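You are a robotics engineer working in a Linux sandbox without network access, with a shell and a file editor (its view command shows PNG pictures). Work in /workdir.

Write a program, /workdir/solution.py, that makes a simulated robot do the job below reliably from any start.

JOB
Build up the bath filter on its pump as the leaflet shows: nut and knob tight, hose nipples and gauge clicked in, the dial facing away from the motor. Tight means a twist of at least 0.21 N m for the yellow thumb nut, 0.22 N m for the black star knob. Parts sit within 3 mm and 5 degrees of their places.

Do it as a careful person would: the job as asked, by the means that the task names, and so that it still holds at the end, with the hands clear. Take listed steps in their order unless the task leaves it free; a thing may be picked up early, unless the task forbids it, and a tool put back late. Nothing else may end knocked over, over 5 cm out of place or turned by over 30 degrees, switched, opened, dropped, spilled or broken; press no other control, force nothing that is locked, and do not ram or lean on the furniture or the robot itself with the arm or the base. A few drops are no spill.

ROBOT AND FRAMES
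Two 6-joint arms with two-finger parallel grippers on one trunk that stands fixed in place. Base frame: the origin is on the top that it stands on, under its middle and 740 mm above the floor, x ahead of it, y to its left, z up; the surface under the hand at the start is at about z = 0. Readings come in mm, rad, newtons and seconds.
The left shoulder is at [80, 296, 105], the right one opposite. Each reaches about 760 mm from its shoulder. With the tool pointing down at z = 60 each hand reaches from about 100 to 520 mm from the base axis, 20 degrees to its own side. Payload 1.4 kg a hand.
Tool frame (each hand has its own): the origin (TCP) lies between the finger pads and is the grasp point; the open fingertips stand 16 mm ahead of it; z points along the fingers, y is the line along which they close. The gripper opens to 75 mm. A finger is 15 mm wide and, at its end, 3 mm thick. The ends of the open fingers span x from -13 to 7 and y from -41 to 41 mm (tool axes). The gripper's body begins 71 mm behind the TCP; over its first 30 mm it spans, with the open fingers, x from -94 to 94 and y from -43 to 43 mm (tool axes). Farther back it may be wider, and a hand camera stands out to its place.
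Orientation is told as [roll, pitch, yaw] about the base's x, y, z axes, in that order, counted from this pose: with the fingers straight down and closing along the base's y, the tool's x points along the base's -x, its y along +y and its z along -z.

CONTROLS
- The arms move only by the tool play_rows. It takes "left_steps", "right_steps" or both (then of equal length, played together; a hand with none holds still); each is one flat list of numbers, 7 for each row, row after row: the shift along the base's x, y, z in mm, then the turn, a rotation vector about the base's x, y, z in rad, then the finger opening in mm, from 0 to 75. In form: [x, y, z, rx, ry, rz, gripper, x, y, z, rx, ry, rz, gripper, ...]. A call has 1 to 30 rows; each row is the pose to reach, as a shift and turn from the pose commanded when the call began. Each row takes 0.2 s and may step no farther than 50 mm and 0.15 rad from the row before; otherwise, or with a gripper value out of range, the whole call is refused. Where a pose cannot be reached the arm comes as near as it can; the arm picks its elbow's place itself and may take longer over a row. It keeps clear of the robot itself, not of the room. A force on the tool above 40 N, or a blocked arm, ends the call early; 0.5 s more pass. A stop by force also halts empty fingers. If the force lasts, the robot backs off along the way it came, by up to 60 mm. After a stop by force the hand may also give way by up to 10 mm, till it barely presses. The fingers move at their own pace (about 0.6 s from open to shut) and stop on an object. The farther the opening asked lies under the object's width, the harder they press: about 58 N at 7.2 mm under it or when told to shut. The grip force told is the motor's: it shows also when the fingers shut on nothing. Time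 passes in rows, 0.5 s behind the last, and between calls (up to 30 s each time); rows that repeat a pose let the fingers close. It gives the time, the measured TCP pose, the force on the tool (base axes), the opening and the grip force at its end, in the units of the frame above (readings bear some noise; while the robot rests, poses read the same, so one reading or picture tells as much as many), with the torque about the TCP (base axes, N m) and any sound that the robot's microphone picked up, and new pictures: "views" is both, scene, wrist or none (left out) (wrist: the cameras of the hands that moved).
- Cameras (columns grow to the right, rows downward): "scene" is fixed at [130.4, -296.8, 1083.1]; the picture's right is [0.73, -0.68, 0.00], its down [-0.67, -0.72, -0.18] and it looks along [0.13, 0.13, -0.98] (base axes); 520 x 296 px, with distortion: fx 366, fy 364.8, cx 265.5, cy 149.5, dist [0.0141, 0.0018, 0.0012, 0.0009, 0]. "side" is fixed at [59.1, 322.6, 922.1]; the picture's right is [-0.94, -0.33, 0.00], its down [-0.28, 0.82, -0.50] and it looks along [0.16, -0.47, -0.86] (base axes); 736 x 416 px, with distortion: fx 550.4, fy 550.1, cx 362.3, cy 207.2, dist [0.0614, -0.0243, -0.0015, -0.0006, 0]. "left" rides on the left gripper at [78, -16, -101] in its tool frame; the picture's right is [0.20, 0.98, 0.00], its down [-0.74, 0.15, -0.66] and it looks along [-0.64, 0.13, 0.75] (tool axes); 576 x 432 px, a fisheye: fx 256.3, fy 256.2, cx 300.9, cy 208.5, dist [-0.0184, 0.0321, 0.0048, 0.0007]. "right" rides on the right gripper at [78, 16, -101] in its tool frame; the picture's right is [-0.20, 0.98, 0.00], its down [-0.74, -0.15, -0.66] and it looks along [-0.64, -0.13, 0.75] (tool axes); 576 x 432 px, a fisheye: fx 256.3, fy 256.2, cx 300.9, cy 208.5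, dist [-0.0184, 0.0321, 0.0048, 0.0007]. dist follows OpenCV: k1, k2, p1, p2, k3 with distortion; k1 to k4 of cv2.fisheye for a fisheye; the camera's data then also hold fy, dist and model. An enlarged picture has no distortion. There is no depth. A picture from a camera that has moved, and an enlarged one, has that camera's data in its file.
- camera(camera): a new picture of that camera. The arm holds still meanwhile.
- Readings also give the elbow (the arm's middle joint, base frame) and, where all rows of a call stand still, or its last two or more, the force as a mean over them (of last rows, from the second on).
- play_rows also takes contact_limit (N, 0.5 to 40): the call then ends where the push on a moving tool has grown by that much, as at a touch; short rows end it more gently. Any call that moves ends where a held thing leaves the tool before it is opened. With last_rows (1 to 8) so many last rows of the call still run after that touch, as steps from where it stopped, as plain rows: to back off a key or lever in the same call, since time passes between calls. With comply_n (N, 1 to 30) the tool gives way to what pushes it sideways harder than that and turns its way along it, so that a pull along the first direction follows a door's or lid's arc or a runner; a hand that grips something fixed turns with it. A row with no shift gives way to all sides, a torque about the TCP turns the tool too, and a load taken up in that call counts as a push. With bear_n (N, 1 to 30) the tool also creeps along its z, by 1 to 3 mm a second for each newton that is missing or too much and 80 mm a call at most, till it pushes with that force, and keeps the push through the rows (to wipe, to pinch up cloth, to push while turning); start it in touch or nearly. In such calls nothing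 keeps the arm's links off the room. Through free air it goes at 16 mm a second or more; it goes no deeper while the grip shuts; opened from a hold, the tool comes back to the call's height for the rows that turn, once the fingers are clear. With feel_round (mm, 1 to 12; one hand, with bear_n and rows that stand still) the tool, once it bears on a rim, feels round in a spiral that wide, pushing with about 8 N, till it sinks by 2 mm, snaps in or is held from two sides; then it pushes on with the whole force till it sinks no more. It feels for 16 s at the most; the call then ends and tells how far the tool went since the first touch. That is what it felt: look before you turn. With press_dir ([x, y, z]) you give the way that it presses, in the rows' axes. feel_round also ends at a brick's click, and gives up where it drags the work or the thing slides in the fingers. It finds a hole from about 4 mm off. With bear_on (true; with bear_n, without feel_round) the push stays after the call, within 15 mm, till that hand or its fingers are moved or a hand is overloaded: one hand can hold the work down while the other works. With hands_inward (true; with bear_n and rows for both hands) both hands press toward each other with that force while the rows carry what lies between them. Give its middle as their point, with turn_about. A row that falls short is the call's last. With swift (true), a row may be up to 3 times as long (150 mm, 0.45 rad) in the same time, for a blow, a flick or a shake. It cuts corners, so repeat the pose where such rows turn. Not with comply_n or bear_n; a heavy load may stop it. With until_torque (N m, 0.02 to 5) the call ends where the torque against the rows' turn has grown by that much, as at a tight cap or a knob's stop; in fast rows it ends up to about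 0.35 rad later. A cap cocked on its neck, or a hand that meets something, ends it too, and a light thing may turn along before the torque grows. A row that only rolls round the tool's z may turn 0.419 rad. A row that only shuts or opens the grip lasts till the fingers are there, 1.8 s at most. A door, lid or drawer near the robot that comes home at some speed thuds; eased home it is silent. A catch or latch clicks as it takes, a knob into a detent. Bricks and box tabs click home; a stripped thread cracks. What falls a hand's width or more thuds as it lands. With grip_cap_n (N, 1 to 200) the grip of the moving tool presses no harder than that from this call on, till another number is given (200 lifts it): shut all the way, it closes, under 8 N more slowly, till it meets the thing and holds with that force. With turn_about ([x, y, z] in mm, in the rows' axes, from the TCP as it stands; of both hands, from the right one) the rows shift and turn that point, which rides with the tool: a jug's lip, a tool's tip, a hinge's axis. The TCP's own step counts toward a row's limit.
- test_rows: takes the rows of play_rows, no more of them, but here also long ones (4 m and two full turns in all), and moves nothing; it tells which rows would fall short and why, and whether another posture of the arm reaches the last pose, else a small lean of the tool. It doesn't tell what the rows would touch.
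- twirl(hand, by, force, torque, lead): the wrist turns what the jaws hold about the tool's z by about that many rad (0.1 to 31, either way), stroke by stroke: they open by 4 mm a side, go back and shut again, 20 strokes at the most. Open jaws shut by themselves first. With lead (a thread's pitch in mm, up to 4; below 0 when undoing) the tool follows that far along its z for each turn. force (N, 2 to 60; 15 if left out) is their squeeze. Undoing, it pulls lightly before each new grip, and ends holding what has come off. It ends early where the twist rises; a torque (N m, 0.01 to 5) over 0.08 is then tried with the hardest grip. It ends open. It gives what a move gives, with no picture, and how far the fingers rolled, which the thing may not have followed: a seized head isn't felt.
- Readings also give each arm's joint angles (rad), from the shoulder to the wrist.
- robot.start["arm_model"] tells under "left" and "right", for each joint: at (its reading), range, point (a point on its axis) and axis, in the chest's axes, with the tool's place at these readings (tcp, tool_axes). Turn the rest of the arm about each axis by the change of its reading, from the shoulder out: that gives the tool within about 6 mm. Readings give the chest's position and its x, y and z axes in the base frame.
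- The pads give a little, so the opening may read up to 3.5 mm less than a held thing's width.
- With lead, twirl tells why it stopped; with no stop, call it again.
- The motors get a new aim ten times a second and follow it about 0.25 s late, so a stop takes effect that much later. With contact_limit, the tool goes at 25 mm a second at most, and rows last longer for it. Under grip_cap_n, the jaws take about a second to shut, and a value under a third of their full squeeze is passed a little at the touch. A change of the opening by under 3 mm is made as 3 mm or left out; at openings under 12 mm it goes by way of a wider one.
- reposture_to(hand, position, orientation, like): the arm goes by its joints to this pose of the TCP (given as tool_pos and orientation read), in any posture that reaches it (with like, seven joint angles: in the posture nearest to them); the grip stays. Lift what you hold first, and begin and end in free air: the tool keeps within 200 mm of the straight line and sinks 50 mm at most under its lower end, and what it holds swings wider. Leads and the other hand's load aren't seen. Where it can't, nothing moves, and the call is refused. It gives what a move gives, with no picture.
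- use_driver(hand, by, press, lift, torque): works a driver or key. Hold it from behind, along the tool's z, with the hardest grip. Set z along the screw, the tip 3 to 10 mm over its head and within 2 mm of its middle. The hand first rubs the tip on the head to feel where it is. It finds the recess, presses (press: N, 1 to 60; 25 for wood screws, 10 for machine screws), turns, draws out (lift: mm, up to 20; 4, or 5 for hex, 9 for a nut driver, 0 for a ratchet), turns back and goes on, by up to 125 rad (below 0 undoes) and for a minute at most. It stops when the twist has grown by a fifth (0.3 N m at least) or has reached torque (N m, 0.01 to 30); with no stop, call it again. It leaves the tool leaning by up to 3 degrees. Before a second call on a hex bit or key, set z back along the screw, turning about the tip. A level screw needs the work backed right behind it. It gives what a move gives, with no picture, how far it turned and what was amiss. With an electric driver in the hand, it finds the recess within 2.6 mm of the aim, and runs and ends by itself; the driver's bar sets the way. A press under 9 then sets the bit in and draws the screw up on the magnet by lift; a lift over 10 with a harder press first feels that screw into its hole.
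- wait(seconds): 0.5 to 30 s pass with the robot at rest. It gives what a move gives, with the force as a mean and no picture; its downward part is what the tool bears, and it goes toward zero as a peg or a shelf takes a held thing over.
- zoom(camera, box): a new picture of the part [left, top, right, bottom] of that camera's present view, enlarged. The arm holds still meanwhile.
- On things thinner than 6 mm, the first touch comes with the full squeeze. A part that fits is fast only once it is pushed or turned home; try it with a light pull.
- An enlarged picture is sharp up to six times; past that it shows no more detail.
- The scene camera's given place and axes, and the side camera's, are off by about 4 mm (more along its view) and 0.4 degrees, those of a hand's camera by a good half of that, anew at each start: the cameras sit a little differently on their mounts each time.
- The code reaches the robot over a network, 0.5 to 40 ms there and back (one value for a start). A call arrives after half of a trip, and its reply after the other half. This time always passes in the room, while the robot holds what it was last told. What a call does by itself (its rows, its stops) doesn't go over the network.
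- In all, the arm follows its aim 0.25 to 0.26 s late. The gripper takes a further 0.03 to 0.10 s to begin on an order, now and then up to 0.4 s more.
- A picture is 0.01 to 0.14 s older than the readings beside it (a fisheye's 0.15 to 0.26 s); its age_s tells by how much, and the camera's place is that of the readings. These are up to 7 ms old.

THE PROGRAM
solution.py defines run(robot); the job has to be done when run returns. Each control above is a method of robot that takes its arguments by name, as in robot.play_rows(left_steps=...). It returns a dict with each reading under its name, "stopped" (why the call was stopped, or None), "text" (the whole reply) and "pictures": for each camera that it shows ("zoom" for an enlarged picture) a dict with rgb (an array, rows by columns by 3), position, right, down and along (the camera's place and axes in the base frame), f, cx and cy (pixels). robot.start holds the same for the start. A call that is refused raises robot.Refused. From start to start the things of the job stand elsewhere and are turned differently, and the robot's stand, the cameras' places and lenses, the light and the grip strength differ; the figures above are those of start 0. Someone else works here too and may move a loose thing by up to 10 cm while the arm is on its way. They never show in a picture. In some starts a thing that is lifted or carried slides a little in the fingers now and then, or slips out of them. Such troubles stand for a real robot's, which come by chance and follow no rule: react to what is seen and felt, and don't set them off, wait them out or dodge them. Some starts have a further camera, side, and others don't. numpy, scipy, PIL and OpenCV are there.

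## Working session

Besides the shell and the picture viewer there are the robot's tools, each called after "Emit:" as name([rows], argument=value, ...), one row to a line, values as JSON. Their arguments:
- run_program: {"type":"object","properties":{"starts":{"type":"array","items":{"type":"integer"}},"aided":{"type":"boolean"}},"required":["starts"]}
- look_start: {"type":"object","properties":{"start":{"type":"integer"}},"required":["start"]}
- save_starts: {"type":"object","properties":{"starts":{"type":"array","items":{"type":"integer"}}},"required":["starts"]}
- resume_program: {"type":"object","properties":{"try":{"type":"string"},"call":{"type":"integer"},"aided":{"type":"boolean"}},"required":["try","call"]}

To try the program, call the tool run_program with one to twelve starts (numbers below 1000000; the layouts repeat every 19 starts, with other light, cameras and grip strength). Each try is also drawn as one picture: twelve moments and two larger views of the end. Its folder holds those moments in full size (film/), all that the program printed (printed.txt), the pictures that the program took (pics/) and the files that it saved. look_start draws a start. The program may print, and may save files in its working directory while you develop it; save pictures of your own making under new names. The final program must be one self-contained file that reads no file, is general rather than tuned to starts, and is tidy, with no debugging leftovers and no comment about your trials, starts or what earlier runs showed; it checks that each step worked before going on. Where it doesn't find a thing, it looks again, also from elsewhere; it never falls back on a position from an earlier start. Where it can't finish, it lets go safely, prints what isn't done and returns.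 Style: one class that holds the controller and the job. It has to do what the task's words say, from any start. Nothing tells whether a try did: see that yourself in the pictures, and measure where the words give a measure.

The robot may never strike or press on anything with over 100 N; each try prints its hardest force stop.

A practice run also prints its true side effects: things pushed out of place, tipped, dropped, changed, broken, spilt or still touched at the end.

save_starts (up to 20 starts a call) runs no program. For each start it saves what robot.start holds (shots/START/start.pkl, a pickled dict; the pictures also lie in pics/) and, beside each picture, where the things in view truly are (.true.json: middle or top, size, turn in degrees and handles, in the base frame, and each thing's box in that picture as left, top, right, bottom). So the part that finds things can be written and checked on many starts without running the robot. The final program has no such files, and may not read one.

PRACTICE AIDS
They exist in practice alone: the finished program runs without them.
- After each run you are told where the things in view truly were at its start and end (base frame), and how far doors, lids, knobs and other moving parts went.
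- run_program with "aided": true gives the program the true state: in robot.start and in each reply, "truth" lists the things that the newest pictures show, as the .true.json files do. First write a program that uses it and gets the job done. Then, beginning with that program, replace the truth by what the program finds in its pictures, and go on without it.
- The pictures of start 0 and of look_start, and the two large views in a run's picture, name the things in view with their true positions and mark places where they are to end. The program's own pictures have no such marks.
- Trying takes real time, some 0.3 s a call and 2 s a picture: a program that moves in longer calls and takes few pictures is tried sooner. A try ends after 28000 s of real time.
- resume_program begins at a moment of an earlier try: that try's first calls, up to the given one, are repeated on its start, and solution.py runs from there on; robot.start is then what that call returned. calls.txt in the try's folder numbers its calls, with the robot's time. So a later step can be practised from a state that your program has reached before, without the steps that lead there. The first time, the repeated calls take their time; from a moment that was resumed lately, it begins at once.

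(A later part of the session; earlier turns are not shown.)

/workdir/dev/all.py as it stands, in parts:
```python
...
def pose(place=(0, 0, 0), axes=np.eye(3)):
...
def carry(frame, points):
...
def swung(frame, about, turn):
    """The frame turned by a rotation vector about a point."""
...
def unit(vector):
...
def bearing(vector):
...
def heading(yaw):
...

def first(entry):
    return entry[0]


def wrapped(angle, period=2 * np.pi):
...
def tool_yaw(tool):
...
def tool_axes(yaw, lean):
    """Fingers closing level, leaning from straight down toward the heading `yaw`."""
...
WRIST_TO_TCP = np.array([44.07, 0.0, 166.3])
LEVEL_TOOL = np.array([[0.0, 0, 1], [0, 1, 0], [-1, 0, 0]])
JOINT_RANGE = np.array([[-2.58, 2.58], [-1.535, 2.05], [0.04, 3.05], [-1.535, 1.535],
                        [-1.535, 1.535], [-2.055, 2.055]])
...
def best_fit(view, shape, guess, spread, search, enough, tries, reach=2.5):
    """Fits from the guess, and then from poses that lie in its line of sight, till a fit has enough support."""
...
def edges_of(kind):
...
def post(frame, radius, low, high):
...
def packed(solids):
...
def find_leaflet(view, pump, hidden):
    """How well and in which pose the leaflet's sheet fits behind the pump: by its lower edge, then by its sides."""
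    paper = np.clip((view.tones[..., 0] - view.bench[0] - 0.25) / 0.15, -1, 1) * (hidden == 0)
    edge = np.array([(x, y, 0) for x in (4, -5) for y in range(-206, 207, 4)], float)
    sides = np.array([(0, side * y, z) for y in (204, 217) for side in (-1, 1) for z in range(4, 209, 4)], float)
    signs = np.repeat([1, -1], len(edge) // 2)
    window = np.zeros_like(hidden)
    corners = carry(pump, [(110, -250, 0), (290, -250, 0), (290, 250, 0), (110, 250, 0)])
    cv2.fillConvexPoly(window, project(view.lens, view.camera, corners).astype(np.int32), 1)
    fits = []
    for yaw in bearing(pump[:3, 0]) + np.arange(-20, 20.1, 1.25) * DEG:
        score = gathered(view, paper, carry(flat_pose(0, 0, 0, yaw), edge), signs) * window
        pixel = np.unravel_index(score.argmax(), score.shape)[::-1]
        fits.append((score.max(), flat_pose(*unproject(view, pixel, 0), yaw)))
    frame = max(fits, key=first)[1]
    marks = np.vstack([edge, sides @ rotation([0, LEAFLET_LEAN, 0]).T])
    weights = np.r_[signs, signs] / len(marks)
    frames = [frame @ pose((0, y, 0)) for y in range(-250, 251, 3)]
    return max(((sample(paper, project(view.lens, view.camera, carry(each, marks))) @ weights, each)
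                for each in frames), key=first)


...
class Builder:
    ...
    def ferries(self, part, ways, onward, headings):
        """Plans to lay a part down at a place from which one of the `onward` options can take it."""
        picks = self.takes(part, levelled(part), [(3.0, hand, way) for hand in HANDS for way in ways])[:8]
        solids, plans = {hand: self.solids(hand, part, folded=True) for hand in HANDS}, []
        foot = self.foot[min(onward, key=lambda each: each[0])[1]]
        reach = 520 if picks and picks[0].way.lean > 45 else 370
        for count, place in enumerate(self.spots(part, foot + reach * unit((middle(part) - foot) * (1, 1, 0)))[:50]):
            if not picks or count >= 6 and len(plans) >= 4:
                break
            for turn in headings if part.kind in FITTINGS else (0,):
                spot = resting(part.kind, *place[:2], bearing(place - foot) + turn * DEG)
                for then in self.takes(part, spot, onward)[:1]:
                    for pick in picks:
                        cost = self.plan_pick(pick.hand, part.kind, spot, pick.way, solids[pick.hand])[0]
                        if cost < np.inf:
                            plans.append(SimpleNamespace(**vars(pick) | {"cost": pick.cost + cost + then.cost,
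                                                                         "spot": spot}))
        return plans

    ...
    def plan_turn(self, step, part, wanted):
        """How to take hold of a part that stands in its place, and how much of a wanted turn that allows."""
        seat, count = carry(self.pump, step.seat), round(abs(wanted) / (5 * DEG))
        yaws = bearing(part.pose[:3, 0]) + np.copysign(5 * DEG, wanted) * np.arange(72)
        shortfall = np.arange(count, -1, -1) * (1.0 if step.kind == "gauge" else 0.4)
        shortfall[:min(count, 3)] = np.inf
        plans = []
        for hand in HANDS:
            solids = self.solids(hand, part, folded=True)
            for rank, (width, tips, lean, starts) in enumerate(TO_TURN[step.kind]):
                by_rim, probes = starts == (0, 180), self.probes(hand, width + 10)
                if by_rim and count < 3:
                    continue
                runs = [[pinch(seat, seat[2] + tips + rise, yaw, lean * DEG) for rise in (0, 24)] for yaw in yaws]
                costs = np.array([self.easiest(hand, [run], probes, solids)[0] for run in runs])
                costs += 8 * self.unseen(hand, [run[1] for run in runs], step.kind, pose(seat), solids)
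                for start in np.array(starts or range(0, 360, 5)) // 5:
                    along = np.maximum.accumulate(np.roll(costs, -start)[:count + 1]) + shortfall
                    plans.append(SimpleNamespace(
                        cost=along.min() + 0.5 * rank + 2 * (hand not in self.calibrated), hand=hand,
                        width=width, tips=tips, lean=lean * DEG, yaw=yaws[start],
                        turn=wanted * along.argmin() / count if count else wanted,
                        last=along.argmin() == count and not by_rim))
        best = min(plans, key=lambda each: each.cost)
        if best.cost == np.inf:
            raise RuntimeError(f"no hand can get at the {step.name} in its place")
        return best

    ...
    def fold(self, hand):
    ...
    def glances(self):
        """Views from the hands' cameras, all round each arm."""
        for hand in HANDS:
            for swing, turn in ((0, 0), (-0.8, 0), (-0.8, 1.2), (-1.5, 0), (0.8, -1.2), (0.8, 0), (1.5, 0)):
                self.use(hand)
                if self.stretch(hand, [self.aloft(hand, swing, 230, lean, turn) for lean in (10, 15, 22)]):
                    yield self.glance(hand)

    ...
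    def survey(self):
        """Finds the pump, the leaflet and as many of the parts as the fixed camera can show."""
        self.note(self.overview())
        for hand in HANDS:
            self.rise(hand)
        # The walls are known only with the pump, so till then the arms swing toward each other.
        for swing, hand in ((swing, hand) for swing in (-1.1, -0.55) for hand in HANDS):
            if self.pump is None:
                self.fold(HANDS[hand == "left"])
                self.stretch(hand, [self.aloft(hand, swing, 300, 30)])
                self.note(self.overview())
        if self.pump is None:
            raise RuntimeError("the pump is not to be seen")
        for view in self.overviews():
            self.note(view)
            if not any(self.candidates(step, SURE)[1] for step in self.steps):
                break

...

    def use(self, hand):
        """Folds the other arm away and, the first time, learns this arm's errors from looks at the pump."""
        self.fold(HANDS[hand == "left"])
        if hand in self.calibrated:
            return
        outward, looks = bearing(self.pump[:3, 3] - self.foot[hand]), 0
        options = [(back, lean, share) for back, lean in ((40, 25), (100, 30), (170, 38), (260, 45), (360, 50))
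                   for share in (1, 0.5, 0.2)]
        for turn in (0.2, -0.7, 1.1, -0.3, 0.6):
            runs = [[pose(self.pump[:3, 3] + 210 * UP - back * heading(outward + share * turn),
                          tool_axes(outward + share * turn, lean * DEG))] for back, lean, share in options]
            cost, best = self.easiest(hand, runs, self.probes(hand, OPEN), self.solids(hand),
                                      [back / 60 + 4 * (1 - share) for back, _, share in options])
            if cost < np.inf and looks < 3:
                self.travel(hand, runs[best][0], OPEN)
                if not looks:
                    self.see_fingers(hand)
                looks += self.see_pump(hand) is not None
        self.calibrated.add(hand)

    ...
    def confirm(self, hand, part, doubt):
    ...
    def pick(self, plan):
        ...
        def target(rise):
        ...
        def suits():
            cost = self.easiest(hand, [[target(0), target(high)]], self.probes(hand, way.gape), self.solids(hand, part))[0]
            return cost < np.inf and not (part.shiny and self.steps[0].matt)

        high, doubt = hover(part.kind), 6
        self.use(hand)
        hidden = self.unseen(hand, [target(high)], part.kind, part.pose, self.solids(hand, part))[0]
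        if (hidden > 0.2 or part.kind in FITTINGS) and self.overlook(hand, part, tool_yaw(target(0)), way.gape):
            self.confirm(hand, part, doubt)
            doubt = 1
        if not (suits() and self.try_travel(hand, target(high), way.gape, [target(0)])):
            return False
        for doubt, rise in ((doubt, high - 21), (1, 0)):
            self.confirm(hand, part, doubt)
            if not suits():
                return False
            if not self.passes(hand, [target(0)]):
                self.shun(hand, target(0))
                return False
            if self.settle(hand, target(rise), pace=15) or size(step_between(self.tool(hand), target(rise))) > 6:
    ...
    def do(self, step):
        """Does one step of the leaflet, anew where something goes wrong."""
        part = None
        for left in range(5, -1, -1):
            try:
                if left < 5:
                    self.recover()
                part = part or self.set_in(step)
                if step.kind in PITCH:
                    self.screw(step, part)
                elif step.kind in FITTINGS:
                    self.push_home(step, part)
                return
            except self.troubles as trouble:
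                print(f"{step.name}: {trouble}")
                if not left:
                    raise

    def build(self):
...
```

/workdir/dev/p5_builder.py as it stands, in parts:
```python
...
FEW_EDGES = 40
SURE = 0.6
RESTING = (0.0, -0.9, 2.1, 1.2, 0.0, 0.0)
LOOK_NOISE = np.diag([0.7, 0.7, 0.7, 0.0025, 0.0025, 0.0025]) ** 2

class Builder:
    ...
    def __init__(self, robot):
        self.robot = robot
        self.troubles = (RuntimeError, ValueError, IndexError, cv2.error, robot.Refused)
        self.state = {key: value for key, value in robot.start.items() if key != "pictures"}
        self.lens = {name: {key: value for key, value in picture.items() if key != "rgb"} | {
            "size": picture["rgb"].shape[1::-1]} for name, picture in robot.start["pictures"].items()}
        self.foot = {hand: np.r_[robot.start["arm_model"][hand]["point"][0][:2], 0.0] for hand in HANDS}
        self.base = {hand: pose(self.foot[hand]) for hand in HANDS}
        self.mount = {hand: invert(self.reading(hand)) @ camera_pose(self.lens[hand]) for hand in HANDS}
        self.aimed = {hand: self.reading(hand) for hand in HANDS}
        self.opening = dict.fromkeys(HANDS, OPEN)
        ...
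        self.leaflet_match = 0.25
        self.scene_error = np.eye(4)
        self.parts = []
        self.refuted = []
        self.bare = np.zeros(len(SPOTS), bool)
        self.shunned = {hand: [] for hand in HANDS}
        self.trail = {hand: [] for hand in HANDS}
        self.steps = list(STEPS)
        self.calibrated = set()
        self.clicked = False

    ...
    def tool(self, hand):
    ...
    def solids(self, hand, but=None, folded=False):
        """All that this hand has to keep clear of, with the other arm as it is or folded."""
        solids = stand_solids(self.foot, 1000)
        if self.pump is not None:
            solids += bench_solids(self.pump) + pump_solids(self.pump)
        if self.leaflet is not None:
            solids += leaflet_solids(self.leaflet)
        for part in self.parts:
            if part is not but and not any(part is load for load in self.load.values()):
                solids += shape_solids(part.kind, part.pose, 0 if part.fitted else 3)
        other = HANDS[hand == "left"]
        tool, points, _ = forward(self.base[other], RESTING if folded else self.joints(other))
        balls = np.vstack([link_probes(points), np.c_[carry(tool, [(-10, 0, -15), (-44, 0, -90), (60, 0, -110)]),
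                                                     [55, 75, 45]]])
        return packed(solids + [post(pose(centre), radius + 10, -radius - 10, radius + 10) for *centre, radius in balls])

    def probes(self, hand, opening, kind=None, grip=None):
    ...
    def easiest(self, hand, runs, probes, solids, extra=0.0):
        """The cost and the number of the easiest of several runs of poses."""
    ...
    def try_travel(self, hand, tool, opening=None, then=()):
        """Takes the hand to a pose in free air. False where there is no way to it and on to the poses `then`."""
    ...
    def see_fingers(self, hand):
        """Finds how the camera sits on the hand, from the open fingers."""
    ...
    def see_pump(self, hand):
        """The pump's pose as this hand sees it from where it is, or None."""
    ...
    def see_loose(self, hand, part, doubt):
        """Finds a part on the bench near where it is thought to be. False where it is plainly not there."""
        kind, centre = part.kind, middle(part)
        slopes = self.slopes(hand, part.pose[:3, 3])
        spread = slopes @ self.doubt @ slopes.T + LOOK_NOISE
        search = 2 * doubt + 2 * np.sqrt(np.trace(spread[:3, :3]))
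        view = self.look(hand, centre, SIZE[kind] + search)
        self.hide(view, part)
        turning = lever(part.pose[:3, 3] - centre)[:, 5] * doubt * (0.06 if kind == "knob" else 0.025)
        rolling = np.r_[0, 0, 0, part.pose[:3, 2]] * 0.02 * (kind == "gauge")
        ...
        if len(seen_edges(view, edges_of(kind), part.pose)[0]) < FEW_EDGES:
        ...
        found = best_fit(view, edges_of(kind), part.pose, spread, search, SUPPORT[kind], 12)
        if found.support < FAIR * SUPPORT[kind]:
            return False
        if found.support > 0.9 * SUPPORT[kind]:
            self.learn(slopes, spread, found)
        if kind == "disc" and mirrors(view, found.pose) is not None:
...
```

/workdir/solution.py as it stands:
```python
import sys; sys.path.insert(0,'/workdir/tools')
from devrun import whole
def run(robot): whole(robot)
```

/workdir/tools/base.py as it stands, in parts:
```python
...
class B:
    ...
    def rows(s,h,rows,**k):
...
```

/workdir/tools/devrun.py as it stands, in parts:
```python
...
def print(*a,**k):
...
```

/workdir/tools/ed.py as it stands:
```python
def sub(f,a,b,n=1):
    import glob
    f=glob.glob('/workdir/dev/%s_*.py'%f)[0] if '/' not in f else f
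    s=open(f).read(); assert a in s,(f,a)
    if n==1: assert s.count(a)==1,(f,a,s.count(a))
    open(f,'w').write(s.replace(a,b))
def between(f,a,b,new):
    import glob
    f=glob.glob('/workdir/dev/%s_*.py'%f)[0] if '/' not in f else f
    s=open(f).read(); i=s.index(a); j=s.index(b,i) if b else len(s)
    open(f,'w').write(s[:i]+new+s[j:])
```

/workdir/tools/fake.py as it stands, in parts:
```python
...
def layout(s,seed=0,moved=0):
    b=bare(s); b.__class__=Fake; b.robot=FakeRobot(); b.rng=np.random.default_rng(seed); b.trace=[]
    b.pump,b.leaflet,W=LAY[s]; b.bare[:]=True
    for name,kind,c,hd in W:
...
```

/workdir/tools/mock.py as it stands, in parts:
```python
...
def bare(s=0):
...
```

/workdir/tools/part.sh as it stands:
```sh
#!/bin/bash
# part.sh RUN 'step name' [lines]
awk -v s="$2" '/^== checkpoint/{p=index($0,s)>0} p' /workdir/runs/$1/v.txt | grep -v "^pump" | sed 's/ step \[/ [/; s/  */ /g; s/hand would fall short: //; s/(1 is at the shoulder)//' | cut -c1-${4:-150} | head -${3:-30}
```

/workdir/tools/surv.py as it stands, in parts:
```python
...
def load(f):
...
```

View /workdir/view/a.png

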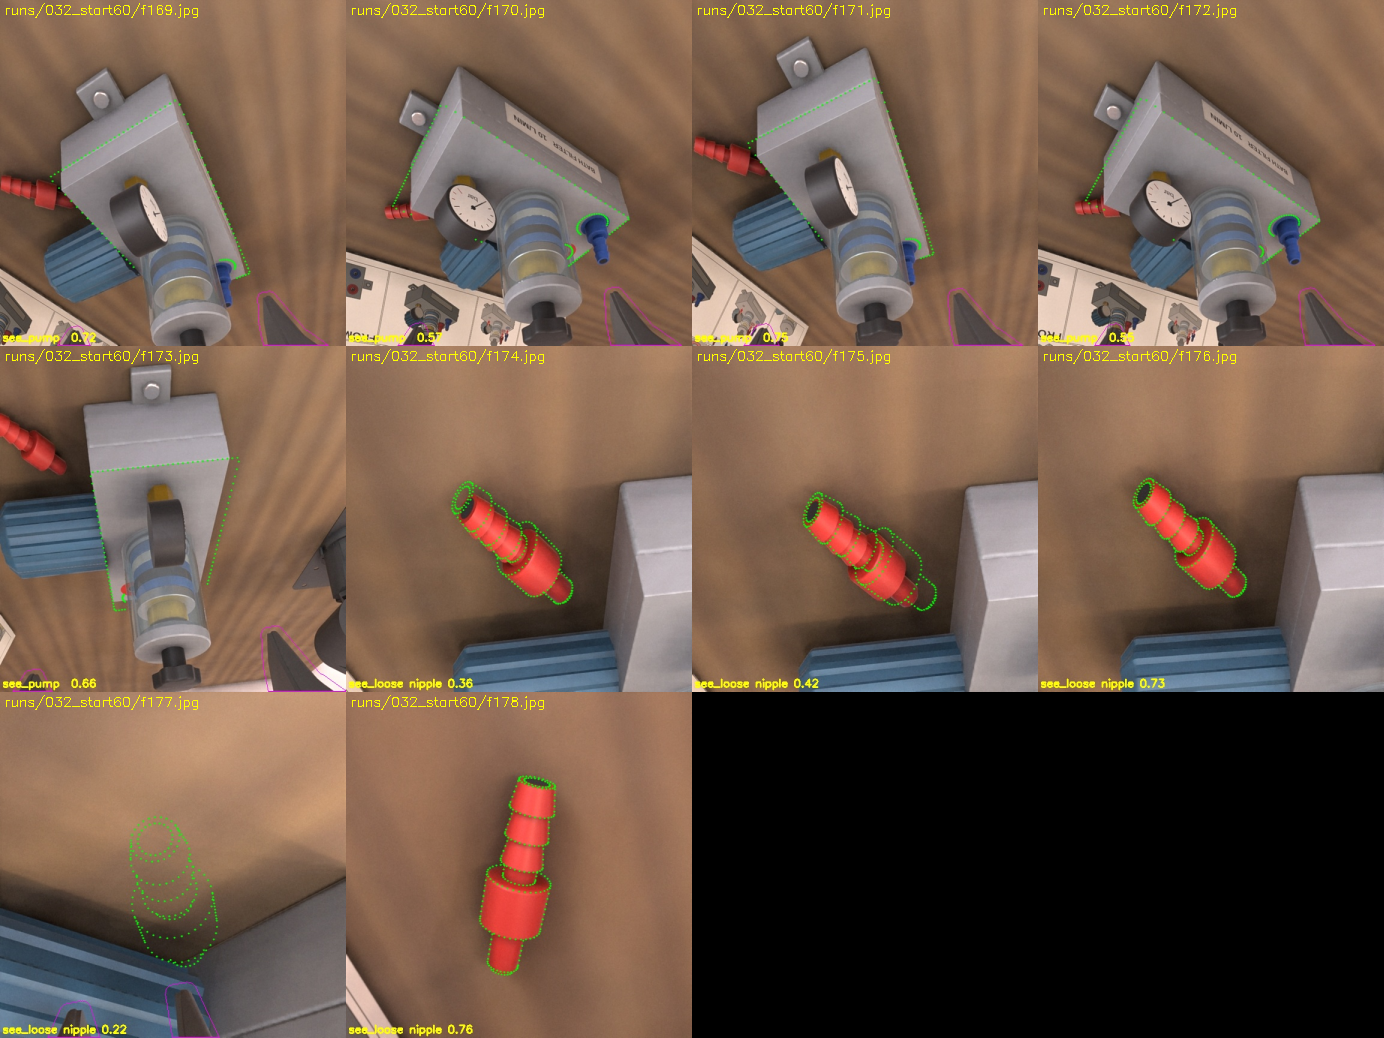

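```bash
cd /workdir; tools/part.sh 032_start63 'blue nipple' 22 150;  tools/part.sh 032_start71 'red nipple' 34 150; python tools/montage.py view/a.png 4 0.6 runs/032_start63/f15{2,3,4}.jpg runs/032_start71/f004.jpg runs/032_start71/f17{0,1,2,3}.jpg
```

```text
== checkpoint 585 t=989.7 blue nipple
PLAN blue nipple [ 189.02 -249. ] right lean 0 cost 11.8 via [310. -30.] (0.9s)
 [587] t=998 overlook -> True
 [588] fit152 see_loose nipple [-1.45 1.42 -0.45] [0.01 0.04 1.7 ] sup 0.40 n 245 sur 0.7
!! blue nipple: the nipple is not where it was
parts red nipple 350,-418 0.89 h105 | blue nipple 196,-251 0.72 h165
 [600] t=1003 recover -> None
PLAN blue nipple [ 196.41 -251.49] right lean 0 cost 13.5 via [430. -90.] (1.9s)
 [602] t=1014 overlook -> True
 [603] fit153 see_loose nipple [ 0.05 -0.14 -1.87] [0.03 0.08 2.12] sup 0.88 n 277 sur 2.7
 [606] fit154 see_loose nipple [-0.2 0.5 -0.07] [ 0.02 0.1 -0.08] sup 0.94 n 265 sur 0.7
 [609] fit155 see_loose nipple [0.02 0. 0.23] [ 0.02 0.09 -0.12] sup 0.95 n 260 sur 0.7
 [615] t=1026 pick -> True
 [621] t=1043 put_down -> None
PLAN blue nipple [430. -90.] left lean 40 cost 2.9 (0.1s)
 [627] fit156 see_fingers [-3.19 0.63 0.78] [ 0.07 -0.01 0.06] sup 0.95 n 125 sur 1.5
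 [628] fit157 see_pump [ 9.92 11.33 -0.53] [0.37 0.37 0.29] sup 0.99 n 210 sur 1.6
 [631] fit158 see_pump [-2.55 -1.71 0.52] [-0.19 -0.01 -0.37] sup 0.92 n 208 sur 2.5
 [634] fit159 see_pump [-0.08 -0.31 0.39] [-0.08 0. 0. ] sup 0.99 n 210 sur 0.6
 [636] t=1064 overlook -> True
 [637] fit160 see_loose nipple [ 2.47 -0.76 -0.83] [-0.08 -0.12 0.92] sup 0.72 n 222 sur 1.0
 [640] fit161 see_loose nipple [ 0.99 -0.93 0.87] [-0.17 -0.19 0.12] sup 0.83 n 196 sur 1.6
== checkpoint 635 t=1054.1 red nipple
PLAN red nipple [ 106.49 -383.69] right lean 10 cost 30.0 via [ 100. -120.] (5.2s)
 [638] t=1066 overlook -> True
 [639] fit170 see_loose nipple [ 0.19 -2.45 -0.21] [ 0.01 -0.01 -0.22] sup 0.40 n 271 sur 0.4
!! red nipple: the nipple is not where it was
parts red nipple 106,-385 0.46 h59
 [651] t=1074 recover -> None
parts red nipple 106,-385 0.46 h59
parts red nipple 106,-385 0.46 h59
parts red nipple 110,-377 0.70 h-120
PLAN red nipple [ 110.57 -377.39] right lean 0 cost 21.8 via [ 100. -120.] (1.6s)
 [691] t=1134 overlook -> True
 [692] fit171 see_loose nipple [ 0.82 -0.42 -0.67] [-0.08 0.04 -1.18] sup 0.81 n 238 sur 1.1
 [696] fit172 see_loose nipple [-2.93 2.95 -0.99] [-0.13 0.07 0.03] sup 0.92 n 275 sur 2.5
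 [699] fit173 see_loose nipple [0.03 0.18 0.12] [-0.09 0.06 -0.17] sup 0.92 n 241 sur 0.7
 [703] t=1150 pick -> True
 [709] t=1164 put_down -> None
PLAN red nipple [ 100. -120.] left lean 32 cost 2.5 (1.0s)
 [713] t=1175 overlook -> True
 [714] fit174 see_loose nipple [ 2.11 -2.67 -1.28] [-0.13 0.12 1.83] sup 0.80 n 221 sur 1.7
 [717] fit175 see_loose nipple [ 0.36 0.35 -0.15] [-0.18 0.1 -0.06] sup 0.87 n 206 sur 1.2
 [720] fit176 see_loose nipple [ 0.06 -0.28 0.1 ] [-0.15 0.08 0.16] sup 0.85 n 191 sur 1.0
 [724] t=1183 pick -> True
 [728] fit177 see_pump [-0.5 -1.36 3.22] [-0.19 0.15 0.24] sup 0.91 n 76 sur 2.3
 [729] fit178 see_load nipple [-1.13 -0.09 -1.03] [ 0.1 -1.54 0.18] sup 0.92 n 60 sur 2.0
 [732] fit179 see_pump [-1.29 -0.89 0.47] [-0.03 0.05 0.02] sup 0.91 n 79 sur 1.8
 [733] fit180 see_load nipple [-1.4 -0.03 -0.83] [ 0.06 -1.6 0.11] sup 0.90 n 59 sur 2.2
 [733] t=1196 aim -> 3.98
 [738] t=1202 insert -> True
 [741] fit181 see_pump [-0.37 -0.24 0.81] [-0.03 -0.03 0.1 ] sup 0.93 n 91 sur 1.3
 [742] fit182 see_standing nipple [-0.11 -0.1 -0.91] [-0.01 0.06 -0. ] sup 0.88 n 154 sur 0.6
 [742] fit183 see_standing nipple [-0.05 -0.08 -3.08] [-0.06 0.14 -0. ] sup 0.88 n 154 sur 2.1
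 [742] fit184 see_standing nipple [ 0.06 -0.01 -5.88] [-0.17 0.3 -0. ] sup 0.87 n 154 sur 4.0
 [742] t=1206 see_standing -> 0.59
```

View /workdir/view/a.png

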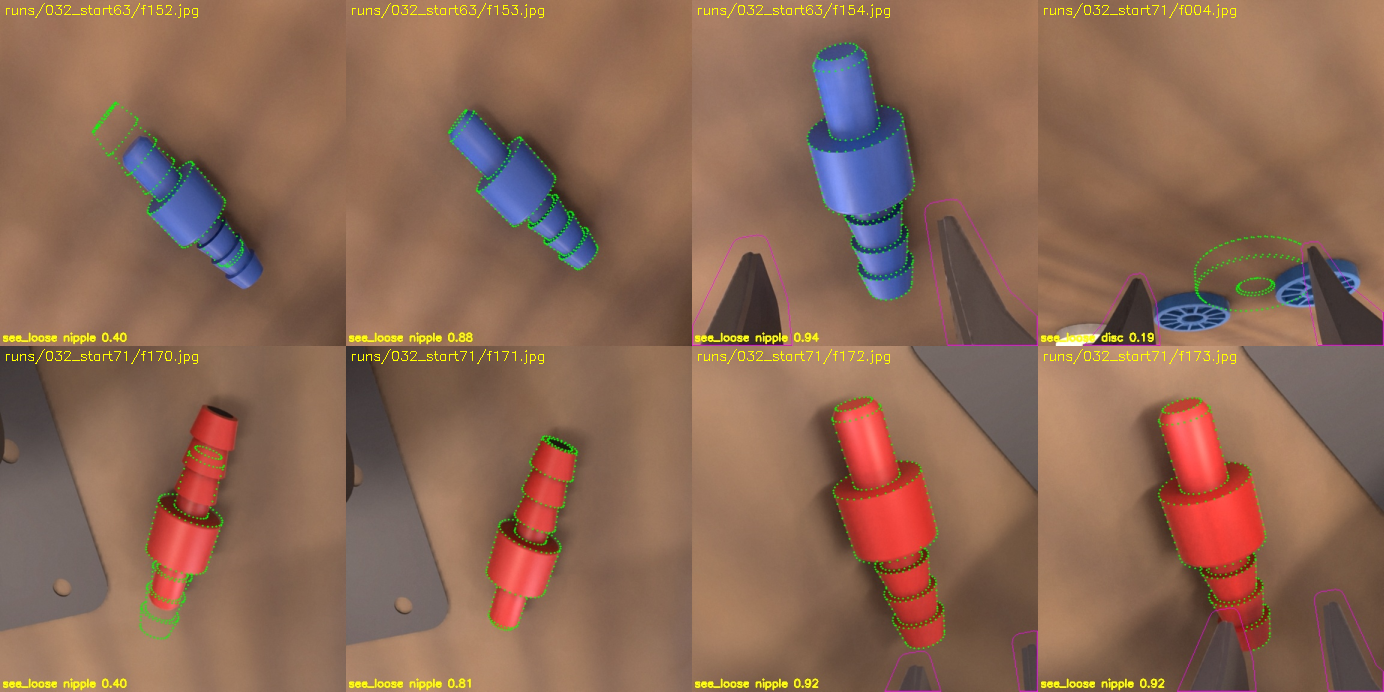

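```bash
cd /workdir/tools; python - <<'E'
from ed import *
sub('p5','''        if found.support < FAIR * SUPPORT[kind]:
            return False
        if found.support > 0.9 * SUPPORT[kind]:
''','''        if kind == "nipple" and found.support < SUPPORT[kind]:
            flipped = swung(part.pose, carry(part.pose, UP * ANCHOR[kind]), UP * np.pi)
            other = best_fit(view, edges_of(kind), flipped, spread, search, SUPPORT[kind], 12)
            if other.support > found.support + 0.15:
                part.pose = flipped
                return self.see_loose(hand, part, doubt)
        if found.support < FAIR * SUPPORT[kind]:
            return False
        if found.support > 0.9 * SUPPORT[kind]:
''')
sub('p8','''            self.confirm(hand, part, doubt)
            if not suits():
                return False
''','''            self.confirm(hand, part, doubt)
            if not suits() or abs(wrapped(tool_yaw(target(0)) - tool_yaw(self.tool(hand)))) > 1:
                return False
''')
between('p7','    def use(self, hand):',None,'''    def use(self, hand):
        self.fold(opposite(hand))

    def calibrate(self, hand):
        """Learns an arm's errors from looks at its own fingers and at the pump, best while that is still bare."""
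        self.use(hand)
        outward, looks = bearing(self.pump[:3, 3] - self.foot[hand]), 0
        options = [(back, lean, share) for back, lean in ((40, 25), (100, 30), (170, 38), (260, 45), (360, 50))
                   for share in (1, 0.5, 0.2)]
        for turn in (0.2, -0.7, 1.1, -0.3, 0.6):
            runs = [[pose(self.pump[:3, 3] + 210 * UP - back * heading(outward + share * turn),
                          tool_axes(outward + share * turn, lean * DEG))] for back, lean, share in options]
            cost, best = self.easiest(hand, runs, self.probes(hand, OPEN), self.solids(hand),
                                      [back / 60 + 4 * (1 - share) for back, _, share in options])
            if cost < np.inf and looks < 3 and self.try_travel(hand, runs[best][0], OPEN):
                if not looks:
                    self.see_fingers(hand)
                looks += self.see_pump(hand) is not None
''')
sub('p1','''def first(''','''def opposite(hand):
    return HANDS[hand == "left"]


def first(''')
sub('p5','HANDS[hand == "left"]','opposite(hand)',0)
sub('p7','self.fold(HANDS[hand == "left"])','self.use(hand)')
sub('p5','''        self.calibrated = set()
''','''        self.uncalibrated = list(HANDS)
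''')
sub('p6',''' + 2 * (hand not in self.calibrated)''','')
sub('p9','''                part = part or''','''                while self.uncalibrated:
                    self.calibrate(self.uncalibrated[0])
                    self.uncalibrated.pop(0)
                part = part or''')
E
cd /workdir; for f in $(grep -l 'held thing left' runs/*/v.txt); do echo "== $f"; grep -B3 -A6 'held thing left' $f | grep -v '^pump' | sed 's/ step \[/ [/; s/  */ /g' | cut -c1-150; done | head -120
```

```text
== runs/026_start21/v.txt
 [614] fit146 see_loose gauge [ 2.75 0.98 -0.29] [-0.06 0.26 -2.34] sup 0.71 n 165 sur 0.7
 [618] fit147 see_loose gauge [ 0.27 -0.89 0.87] [-0.09 -0.09 0.76] sup 0.73 n 141 sur 1.4
 [621] fit148 see_loose gauge [-2.06 -0.97 -0.24] [-0.04 -0.13 -0.28] sup 0.70 n 135 sur 1.1
 [625] STOP stopped in row 2 (right hand): the held thing left the tool; the commanded pose is now the measured one
!! gauge: the gauge is not held
parts dark gauge 227,-629 1.07 h-90 | blue nipple 459,-508 1.02 h130 | red nipple 40,-519 0.97 h105
 [638] t=999 recover -> None
PLAN gauge [ 227.59 -629.36] right lean 30 cost 5.2 (0.3s)
 [641] t=1013 overlook -> True
--
 [796] fit191 see_loose nipple [ 0.08 -0.37 -0.71] [ 0.01 -0. 0.15] sup 0.89 n 271 sur 1.0
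 [798] fit192 see_loose nipple [-0.15 0.17 0.08] [-0.02 -0. 0.03] sup 0.87 n 262 sur 0.2
 [803] t=1212 pick -> True
 [806] STOP stopped in row 5 (right hand): the held thing left the tool; the commanded pose is now the measured one
 [806] TEXT heard: thud
!! red nipple: the right arm was held up: stopped in row 5 (right hand): the held thing left the tool; the commanded pose is now the measured one
parts red nipple 187,115 0.85 h70
 [820] t=1229 recover -> None
PLAN red nipple [187.79 115.82] right lean 40 cost 7.0 (0.2s)
 [823] t=1241 overlook -> True
 [824] fit193 see_loose nipple [-1.62 -0.49 -1.23] [-0.06 0.02 0.3 ] sup 0.56 n 233 sur 1.7
== runs/026_start29/v.txt
 [599] fit168 see_loose nipple [-2.62 -0.66 0.69] [-0.13 0.05 -0.13] sup 0.64 n 206 sur 1.7
 [601] fit169 see_loose nipple [-0.84 -1.04 0.22] [ 0.01 0.01 -0.03] sup 0.69 n 175 sur 0.7
 [604] t=997 pick -> True
 [606] STOP stopped in row 17 (right hand): the held thing left the tool; the commanded pose is now the measured one
!! blue nipple: the right arm was held up: stopped in row 17 (right hand): the held thing left the tool; the commanded pose is now the measured one
parts blue nipple 498,90 1.05 h4 | red nipple 252,58 0.98 h-45
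 [616] t=1007 recover -> None
PLAN blue nipple [498.86 90.83] left lean 20 cost 12.2 via [430. 0.] (1.3s)
 [618] t=1018 overlook -> True
 [619] fit170 see_loose nipple [-1.06 -0.31 0.19] [-0. 0.07 -1.08] sup 0.63 n 234 sur 0.5
== runs/027_start20/v.txt
 [121] fit11 see_loose gauge [-3.47 -4.46 3.38] [-0.71 -0.44 -3.8 ] sup 0.78 n 162 sur 1.5
 [124] fit12 see_loose gauge [-0.47 -1.38 1.07] [-0.28 0.32 -0.58] sup 0.68 n 141 sur 0.9
 [129] fit13 see_loose gauge [ 0.11 0.44 -0.03] [0.06 0.08 0.18] sup 0.75 n 136 sur 0.4
 [133] STOP stopped in row 2 (left hand): the held thing left the tool; the commanded pose is now the measured one
!! gauge: the gauge is not held
parts blue nipple 315,27 0.99 h-50 | light disc 238,140 0.99 | light disc 326,430 0.98 | light lid 485,-73 0.97 | blue disc 432,565 0.97 | yellow nut 
 [145] t=166 recover -> None
PLAN gauge [158.15 -83.39] left lean 30 cost 6.0 (0.3s)
 [147] t=178 overlook -> True
== runs/032_start67/v.txt
PLAN steel plate [422.51 366.88] left lean 23 cost 2.5 (1.3s)
 [268] fit55 see_loose disc [ 0.36 -1.3 0.03] [ 0.03 -0.04 0.05] sup 0.89 n 221 sur 0.3
 [273] fit56 see_loose disc [ 0.31 -0.5 -0.18] [ 0.04 -0. -0.02] sup 0.95 n 219 sur 0.5
 [277] STOP stopped in row 2 (left hand): the held thing left the tool; the commanded pose is now the measured one
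!! steel plate: the disc is not held
parts blue nipple 272,130 1.02 h74 | light disc 420,366 0.98 | light lid 99,52 0.97 | red nipple 254,59 0.96 h-45 | yellow nut 311,308 0.96 | dark kno
 [292] t=392 recover -> None
PLAN steel plate [420.62 366.35] left lean 23 cost 2.5 (1.2s)
 [295] fit57 see_loose disc [0.46 0.4 0.01] [0.03 0.01 0.48] sup 0.90 n 220 sur 0.2
```

```bash
cd /workdir/tools; python -c "import lib"; cd ..; awk 'length>120{print FILENAME":"FNR": "length": "$0}' dev/p*.py; python - <<'E'
import ast,re
src=open('/workdir/dev/all.py').read(); t=ast.parse(src)
names=[n.name for n in ast.walk(t) if isinstance(n,(ast.FunctionDef,ast.ClassDef))]+[x.id for n in t.body if isinstance(n,ast.Assign) for x in n.targets if isinstance(x,ast.Name)]
for n in sorted(set(names)):
    c=len(re.findall(r'\b'+n+r'\b',src))
    if c<2: print('unused',n)
for f in ast.walk(t):
    if isinstance(f,ast.FunctionDef):
        st={x.id for x in ast.walk(f) if isinstance(x,ast.Name) and isinstance(x.ctx,ast.Store)}|{a.arg for a in f.args.args}
        ld={x.id for x in ast.walk(f) if isinstance(x,ast.Name) and isinstance(x.ctx,ast.Load)}
        if st-ld-{'_','self'}: print(f.name,st-ld-{'_','self'})
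at={x.attr for x in ast.walk(t) if isinstance(x,ast.Attribute) and isinstance(x.ctx,ast.Store)}
for a in at:
    if not any(isinstance(x,ast.Attribute) and isinstance(x.ctx,ast.Load) and x.attr==a for x in ast.walk(t)): print('attr',a)
E
python -m pyflakes dev/all.py 2>&1 | head; python -m pycodestyle --max-line-length=120 dev/all.py 2>&1 | head
```

```text
dev/p3_shapes.py:134: 121:     return ((enter < leave) & (np.linalg.norm((start + nearest[:, None] * way)[:, :2], axis=1) < radius[:, None])).any(0)
dev/p4_kinds.py:14: 121: SUPPORT = {"disc": 0.75, "nut": 0.68, "sleeve": 0.5, "lid": 0.8, "knob": 0.7, "nipple": 0.6, "gauge": 0.64, "pump": 0.88}
dev/p5_builder.py:145: 121:         return packed(solids + [post(pose(centre), radius + 10, -radius - 10, radius + 10) for *centre, radius in balls])
dev/p5_builder.py:155: 121:         """The gaps between the arm and each solid; last, from its hand to its upper arm or its wrist to its own axis."""
dev/p5_builder.py:254: 126:             turn = min(step[3:], step[3:] - 2 * np.pi * unit(step[3:]), key=lambda each: np.linalg.norm(each - rows[-1][3:6]))
dev/p7_survey.py:13: 122:         return pose(self.foot[hand] + reach * heading(swing) + (165 + 2 * lean) * UP, tool_axes(swing + turn, lean * DEG))
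dev/p8_handle.py:32: 123:             cost = self.easiest(hand, [[target(0), target(high)]], self.probes(hand, way.gape), self.solids(hand, part))[0]
unused LEVEL_TOOL
unused __init__
python3.13: No module named pyflakes
python3.13: No module named pycodestyle
```

```bash
cd /workdir; python - <<'E'
import pickle,numpy as np,glob
np.set_printoptions(precision=2,suppress=True,linewidth=200)
for r in sorted(glob.glob('runs/032_*'))[:12]:
    L=pickle.load(open(r+'/log.pkl','rb'))['log']; st={}; out=[]
    for n,name,k,rep in L:
        prev=st; st=st|rep
        if 'until_torque' in k and (rep.get('stopped') or k['until_torque']>.4):
            h='left' if 'left_steps' in k else 'right'
            dy=np.degrees((st[h+'_orientation'][2]-prev[h+'_orientation'][2]+np.pi)%(2*np.pi)-np.pi)
            out.append('%.2f:%s Tz %.2f->%.2f yaw %.0f'%(k['until_torque'],'S' if rep.get('stopped') else '-',prev[h+'_wrist_torque'][2],st[h+'_wrist_torque'][2],dy))
    print(r[-8:],' | '.join(out))
print([rep['stopped'] for n,name,k,rep in L if 'until_torque' in k and rep.get('stopped')][:2])
E
```

```text
start121 0.30:S Tz 0.00->-0.13 yaw -22 | 0.45:S Tz -0.04->0.13 yaw -10 | 0.30:S Tz 0.00->-0.14 yaw -46 | 0.45:S Tz 0.01->-0.02 yaw -6
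_start57 0.30:S Tz 0.00->-0.16 yaw -136 | 0.45:S Tz -0.03->-0.04 yaw -13 | 0.30:S Tz -0.04->-0.18 yaw -5 | 0.45:S Tz -0.01->-0.07 yaw -7
_start58 0.30:S Tz 0.00->0.06 yaw -138 | 0.45:S Tz -0.05->-0.02 yaw -16 | 0.30:S Tz -0.04->-0.11 yaw -102 | 0.45:S Tz 0.02->0.02 yaw -8
_start59 0.30:S Tz 0.00->-0.12 yaw -136 | 0.45:S Tz -0.07->0.06 yaw -5 | 0.30:S Tz 0.01->-0.17 yaw -87 | 0.45:S Tz -0.05->-0.06 yaw -8
_start60 0.30:S Tz -0.07->-0.09 yaw -133 | 0.45:S Tz 0.01->0.05 yaw -12 | 0.30:S Tz 0.01->-0.15 yaw -95 | 0.45:S Tz -0.02->-0.03 yaw -7
_start62 0.30:S Tz 0.03->-0.09 yaw -132 | 0.45:S Tz -0.04->0.00 yaw -9 | 0.30:S Tz 0.04->-0.16 yaw -10 | 0.45:S Tz -0.03->-0.14 yaw -3
_start63 0.30:S Tz -0.02->0.01 yaw -138 | 0.45:S Tz 0.02->0.01 yaw -20 | 0.30:S Tz 0.01->-0.17 yaw -24 | 0.45:S Tz -0.03->-0.07 yaw -8
_start66 0.30:S Tz -0.01->-0.13 yaw -130 | 0.45:S Tz -0.02->-0.07 yaw -6 | 0.30:S Tz -0.03->-0.14 yaw -28 | 0.45:S Tz 0.03->-0.10 yaw -9
_start67 0.30:S Tz 0.01->-0.04 yaw -1 | 0.45:S Tz 0.02->-0.06 yaw -0 | 0.30:S Tz -0.01->-0.11 yaw -107 | 0.45:S Tz 0.01->-0.09 yaw -8
_start71 0.30:S Tz 0.00->-0.23 yaw -134 | 0.45:S Tz 0.03->-0.01 yaw -7 | 0.30:S Tz 0.04->-0.12 yaw -107 | 0.45:S Tz 0.05->-0.03 yaw -7
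_start74 0.30:S Tz -0.02->-0.07 yaw -132 | 0.45:S Tz -0.01->-0.04 yaw -11 | 0.30:S Tz -0.04->-0.13 yaw -90 | 0.45:S Tz -0.04->-0.01 yaw -6
_start75 0.30:S Tz 0.03->-0.19 yaw -134 | 0.45:S Tz -0.05->-0.02 yaw -1
['stopped in row 20 (left hand): the torque grew by the amount asked; the commanded pose is now the measured one', 'stopped in row 3 (left hand): the torque grew by the amount asked; the commanded pose is now the measured one']
```

```bash
cd /workdir/tools; export OMP_NUM_THREADS=1 OPENBLAS_NUM_THREADS=1; python - <<'E'
from ed import *
sub('p1','''LEVEL_TOOL = np.array([[0.0, 0, 1], [0, 1, 0], [-1, 0, 0]])
''','')
sub('p3','''    return ((enter < leave) & (np.linalg.norm((start + nearest[:, None] * way)[:, :2], axis=1) < radius[:, None])).any(0)
''','''    passing = np.linalg.norm((start + nearest[:, None] * way)[:, :2], axis=1)
    return ((enter < leave) & (passing < radius[:, None])).any(0)
''')
sub('p4','''"gauge": 0.64, "pump": 0.88}''','''"gauge": 0.64,
           "pump": 0.88}''')
sub('p5','''        return packed(solids + [post(pose(centre), radius + 10, -radius - 10, radius + 10) for *centre, radius in balls])
''','''        solids += [post(pose(centre), radius, -radius, radius) for *centre, radius in balls + (0, 0, 0, 10)]
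        return packed(solids)
''')
sub('p5','''"""The gaps between the arm and each solid; last, from its hand to its upper arm or its wrist to its own axis."""''','''"""The gaps between the arm and each solid; last, from hand to upper arm or from wrist to the arm's axis."""''')
sub('p5','''            turn = min(step[3:], step[3:] - 2 * np.pi * unit(step[3:]), key=lambda each: np.linalg.norm(each - rows[-1][3:6]))
            rows.append(np.r_[step[:3], turn, OPEN])
''','''            turns = np.array([step[3:], step[3:] - 2 * np.pi * unit(step[3:])])
            rows.append(np.r_[step[:3], turns[np.linalg.norm(turns - rows[-1][3:6], axis=1).argmin()], OPEN])
''')
sub('p7','''        return pose(self.foot[hand] + reach * heading(swing) + (165 + 2 * lean) * UP, tool_axes(swing + turn, lean * DEG))
''','''        place = self.foot[hand] + reach * heading(swing) + (165 + 2 * lean) * UP
        return pose(place, tool_axes(swing + turn, lean * DEG))
''')
sub('p8','''            cost = self.easiest(hand, [[target(0), target(high)]], self.probes(hand, way.gape), self.solids(hand, part))[0]
''','''            probes, solids = self.probes(hand, way.gape), self.solids(hand, part)
            cost = self.easiest(hand, [[target(0), target(high)]], probes, solids)[0]
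''')
sub('p5','(RuntimeError, ValueError, IndexError, cv2.error, robot.Refused)','(RuntimeError, ValueError, TypeError, IndexError, cv2.error, robot.Refused)')
sub('p5','''SURE = 0.6
''','''SURE = 0.6
PATIENCE = 4500.0
''')
sub('p9','''                print(f"{step.name}: {trouble}")
                if not left:
                    raise
''','''                if not left or self.state["t"] > PATIENCE:
                    raise
                print(f"Trying the {step.name} again: {trouble}")
''')
sub('p6','key=lambda each: each[0]','key=first',0)
E
python -c "import lib"; sed -i 's/b.bare\[:\]=True/b.bare[:]=True; b.uncalibrated=list(HANDS)/' fake.py; (timeout 560 python -u fake.py 0 1 0 1 2 3 5 > /tmp/f1.txt 2>&1 &) ; timeout 560 python -u fake.py 0 1 6 9 10 11 14 > /tmp/f2.txt 2>&1; sleep 5; cat /tmp/f1.txt /tmp/f2.txt | cut -c1-420
```

```text
0 r31:2 l31:2 l31:3 r31:12 r23:3 l31:3 r-15*:13 l31:2 (r31/15 -140:5) r30:0 r45*:12 r26:1 r28:0 (r34/30 -110:5) r15*:11 r30:3 (r40/-10 65:18) (r20/30 45:10) (r20/-10 10:3) r0*:10 l40:3 (r11/0 0:1) r15*:10 l32:3 (r11/10 0:0) | t=588 calls 265 cpu 50
1 l31:2 l31:2 l31:3 l31:3 l23:3 l31:3 l23:2 (l31/23 -140:6) l30:0 l34:1 l28:0 (l34/30 -105:5) r0*:10 r38:2 (r20/30 56:8) r-15*:12 l32:2 (l11/0 0:2) r0*:11 l32:2 (l11/0 0:2) | t=448 calls 221 cpu 33
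2 r31:2 r31:2 r31:3 r31:3 r23:3 r23:2 r-15*:14 r23:2 (r31/15 -140:5) r30:0 r18:8 r28:0 (r34/30 -100:5) r30:3 (r40/-10 69:15) (r20/30 39:6) r15*:15 r32:3 (r11/10 0:1) r0*:10 l40:2 (r11/10 0:0) | t=483 calls 229 cpu 34
3 l31:2 l31:2 l31:2 l23:3 l23:3 l23:6 l31:4 (l31/15 -140:6) l38:0 l26:1 l28:0 (l34/30 -100:6) l30:7 (l40/-10 69:25) (r20/30 79:8) l0*:10 l32:2 (l11/0 0:2) r38*:12 l40:2 (l11/0 0:1) | t=451 calls 217 cpu 29
5 r31:3 r31:4 r31:3 r31:2 r23:3 r23:2 r23:2 (r31/15 -140:5) r30:0 r18:5 r28:1 (r34/30 -100:5) r30:3 (r40/-10 69:15) (r20/30 39:6) r0*:10 r40:2 (r11/10 0:1) r-15*:21 l32:3 (r11/10 0:0) | t=461 calls 219 cpu 26
6 r31:2 r31:2 r31:2 r31:3 r31:3 r23:2 r31:2 (r31/15 -140:5) r30:0 r-15*:9 r26:1 r28:0 (r34/30 -110:5) r-15*:14 r30:2 (r40/-10 64:15) (r20/30 40:6) r32:3 (r11/10 0:1) r0*:10 l32:2 (r11/10 0:0) | t=468 calls 225 cpu 35
9 r31:2 r31:2 r31:2 r31:2 r31:3 r23:3 r15:3 (r31/15 -140:5) r30:0 r26:1 r20:1 (r34/30 -110:5) r30:2 (r40/-10 64:15) (r20/30 40:6) r-15*:12 r32:3 (r11/10 0:1) r0*:10 l32:2 (r11/10 0:0) | t=455 calls 216 cpu 29
10 l31:2 l15:11 l31:3 l31:3 l-15*:15 l23:2 l23:2 l23:2 (l31/23 -140:6) l30:0 l34:3 l36:0 (l34/30 -105:5) r38*:11 r30:4 (r20/30 56:8) r30*:12 l32:3 (l11/0 0:2) l32:2 (l11/0 0:2) | t=458 calls 219 cpu 42
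11 r31:2 r-15*:12 r31:3 r31:2 r31:2 r23:3 r23:2 r23:2 (r31/15 -140:5) r30:0 r18:2 r28:0 (r34/30 -100:5) r30:2 (r40/-10 69:15) (r20/30 39:6) r40:2 (r11/10 0:1) r40:7 (r11/10 0:0) | t=412 calls 202 cpu 28
14 r31:2 r31:2 r31:2 l45*:10 r31:2 r23:3 r31:3 r31:6 (r31/15 -140:5) r30:1 r18:2 r28:0 (r34/30 -100:5) r30:2 (r40/-10 69:15) (r20/30 39:6) r-15*:12 r40:3 (r11/10 0:1) r0*:15 l40:2 (r11/10 0:0) | t=482 calls 228 cpu 39
```

```bash
cd /workdir; cp -r dev tools/dev_033; cat dev/p*.py > solution.py; python -c "
import ast;ast.parse(open('solution.py').read())"; wc solution.py; grep -n "open(\|pickle\|import " solution.py
```

```text
  2147  14013 112209 solution.py
5:from types import SimpleNamespace
7:import cv2
8:import numpy as np
9:from scipy import ndimage
10:from scipy.sparse.csgraph import dijkstra
11:from scipy.spatial.transform import Rotation
```

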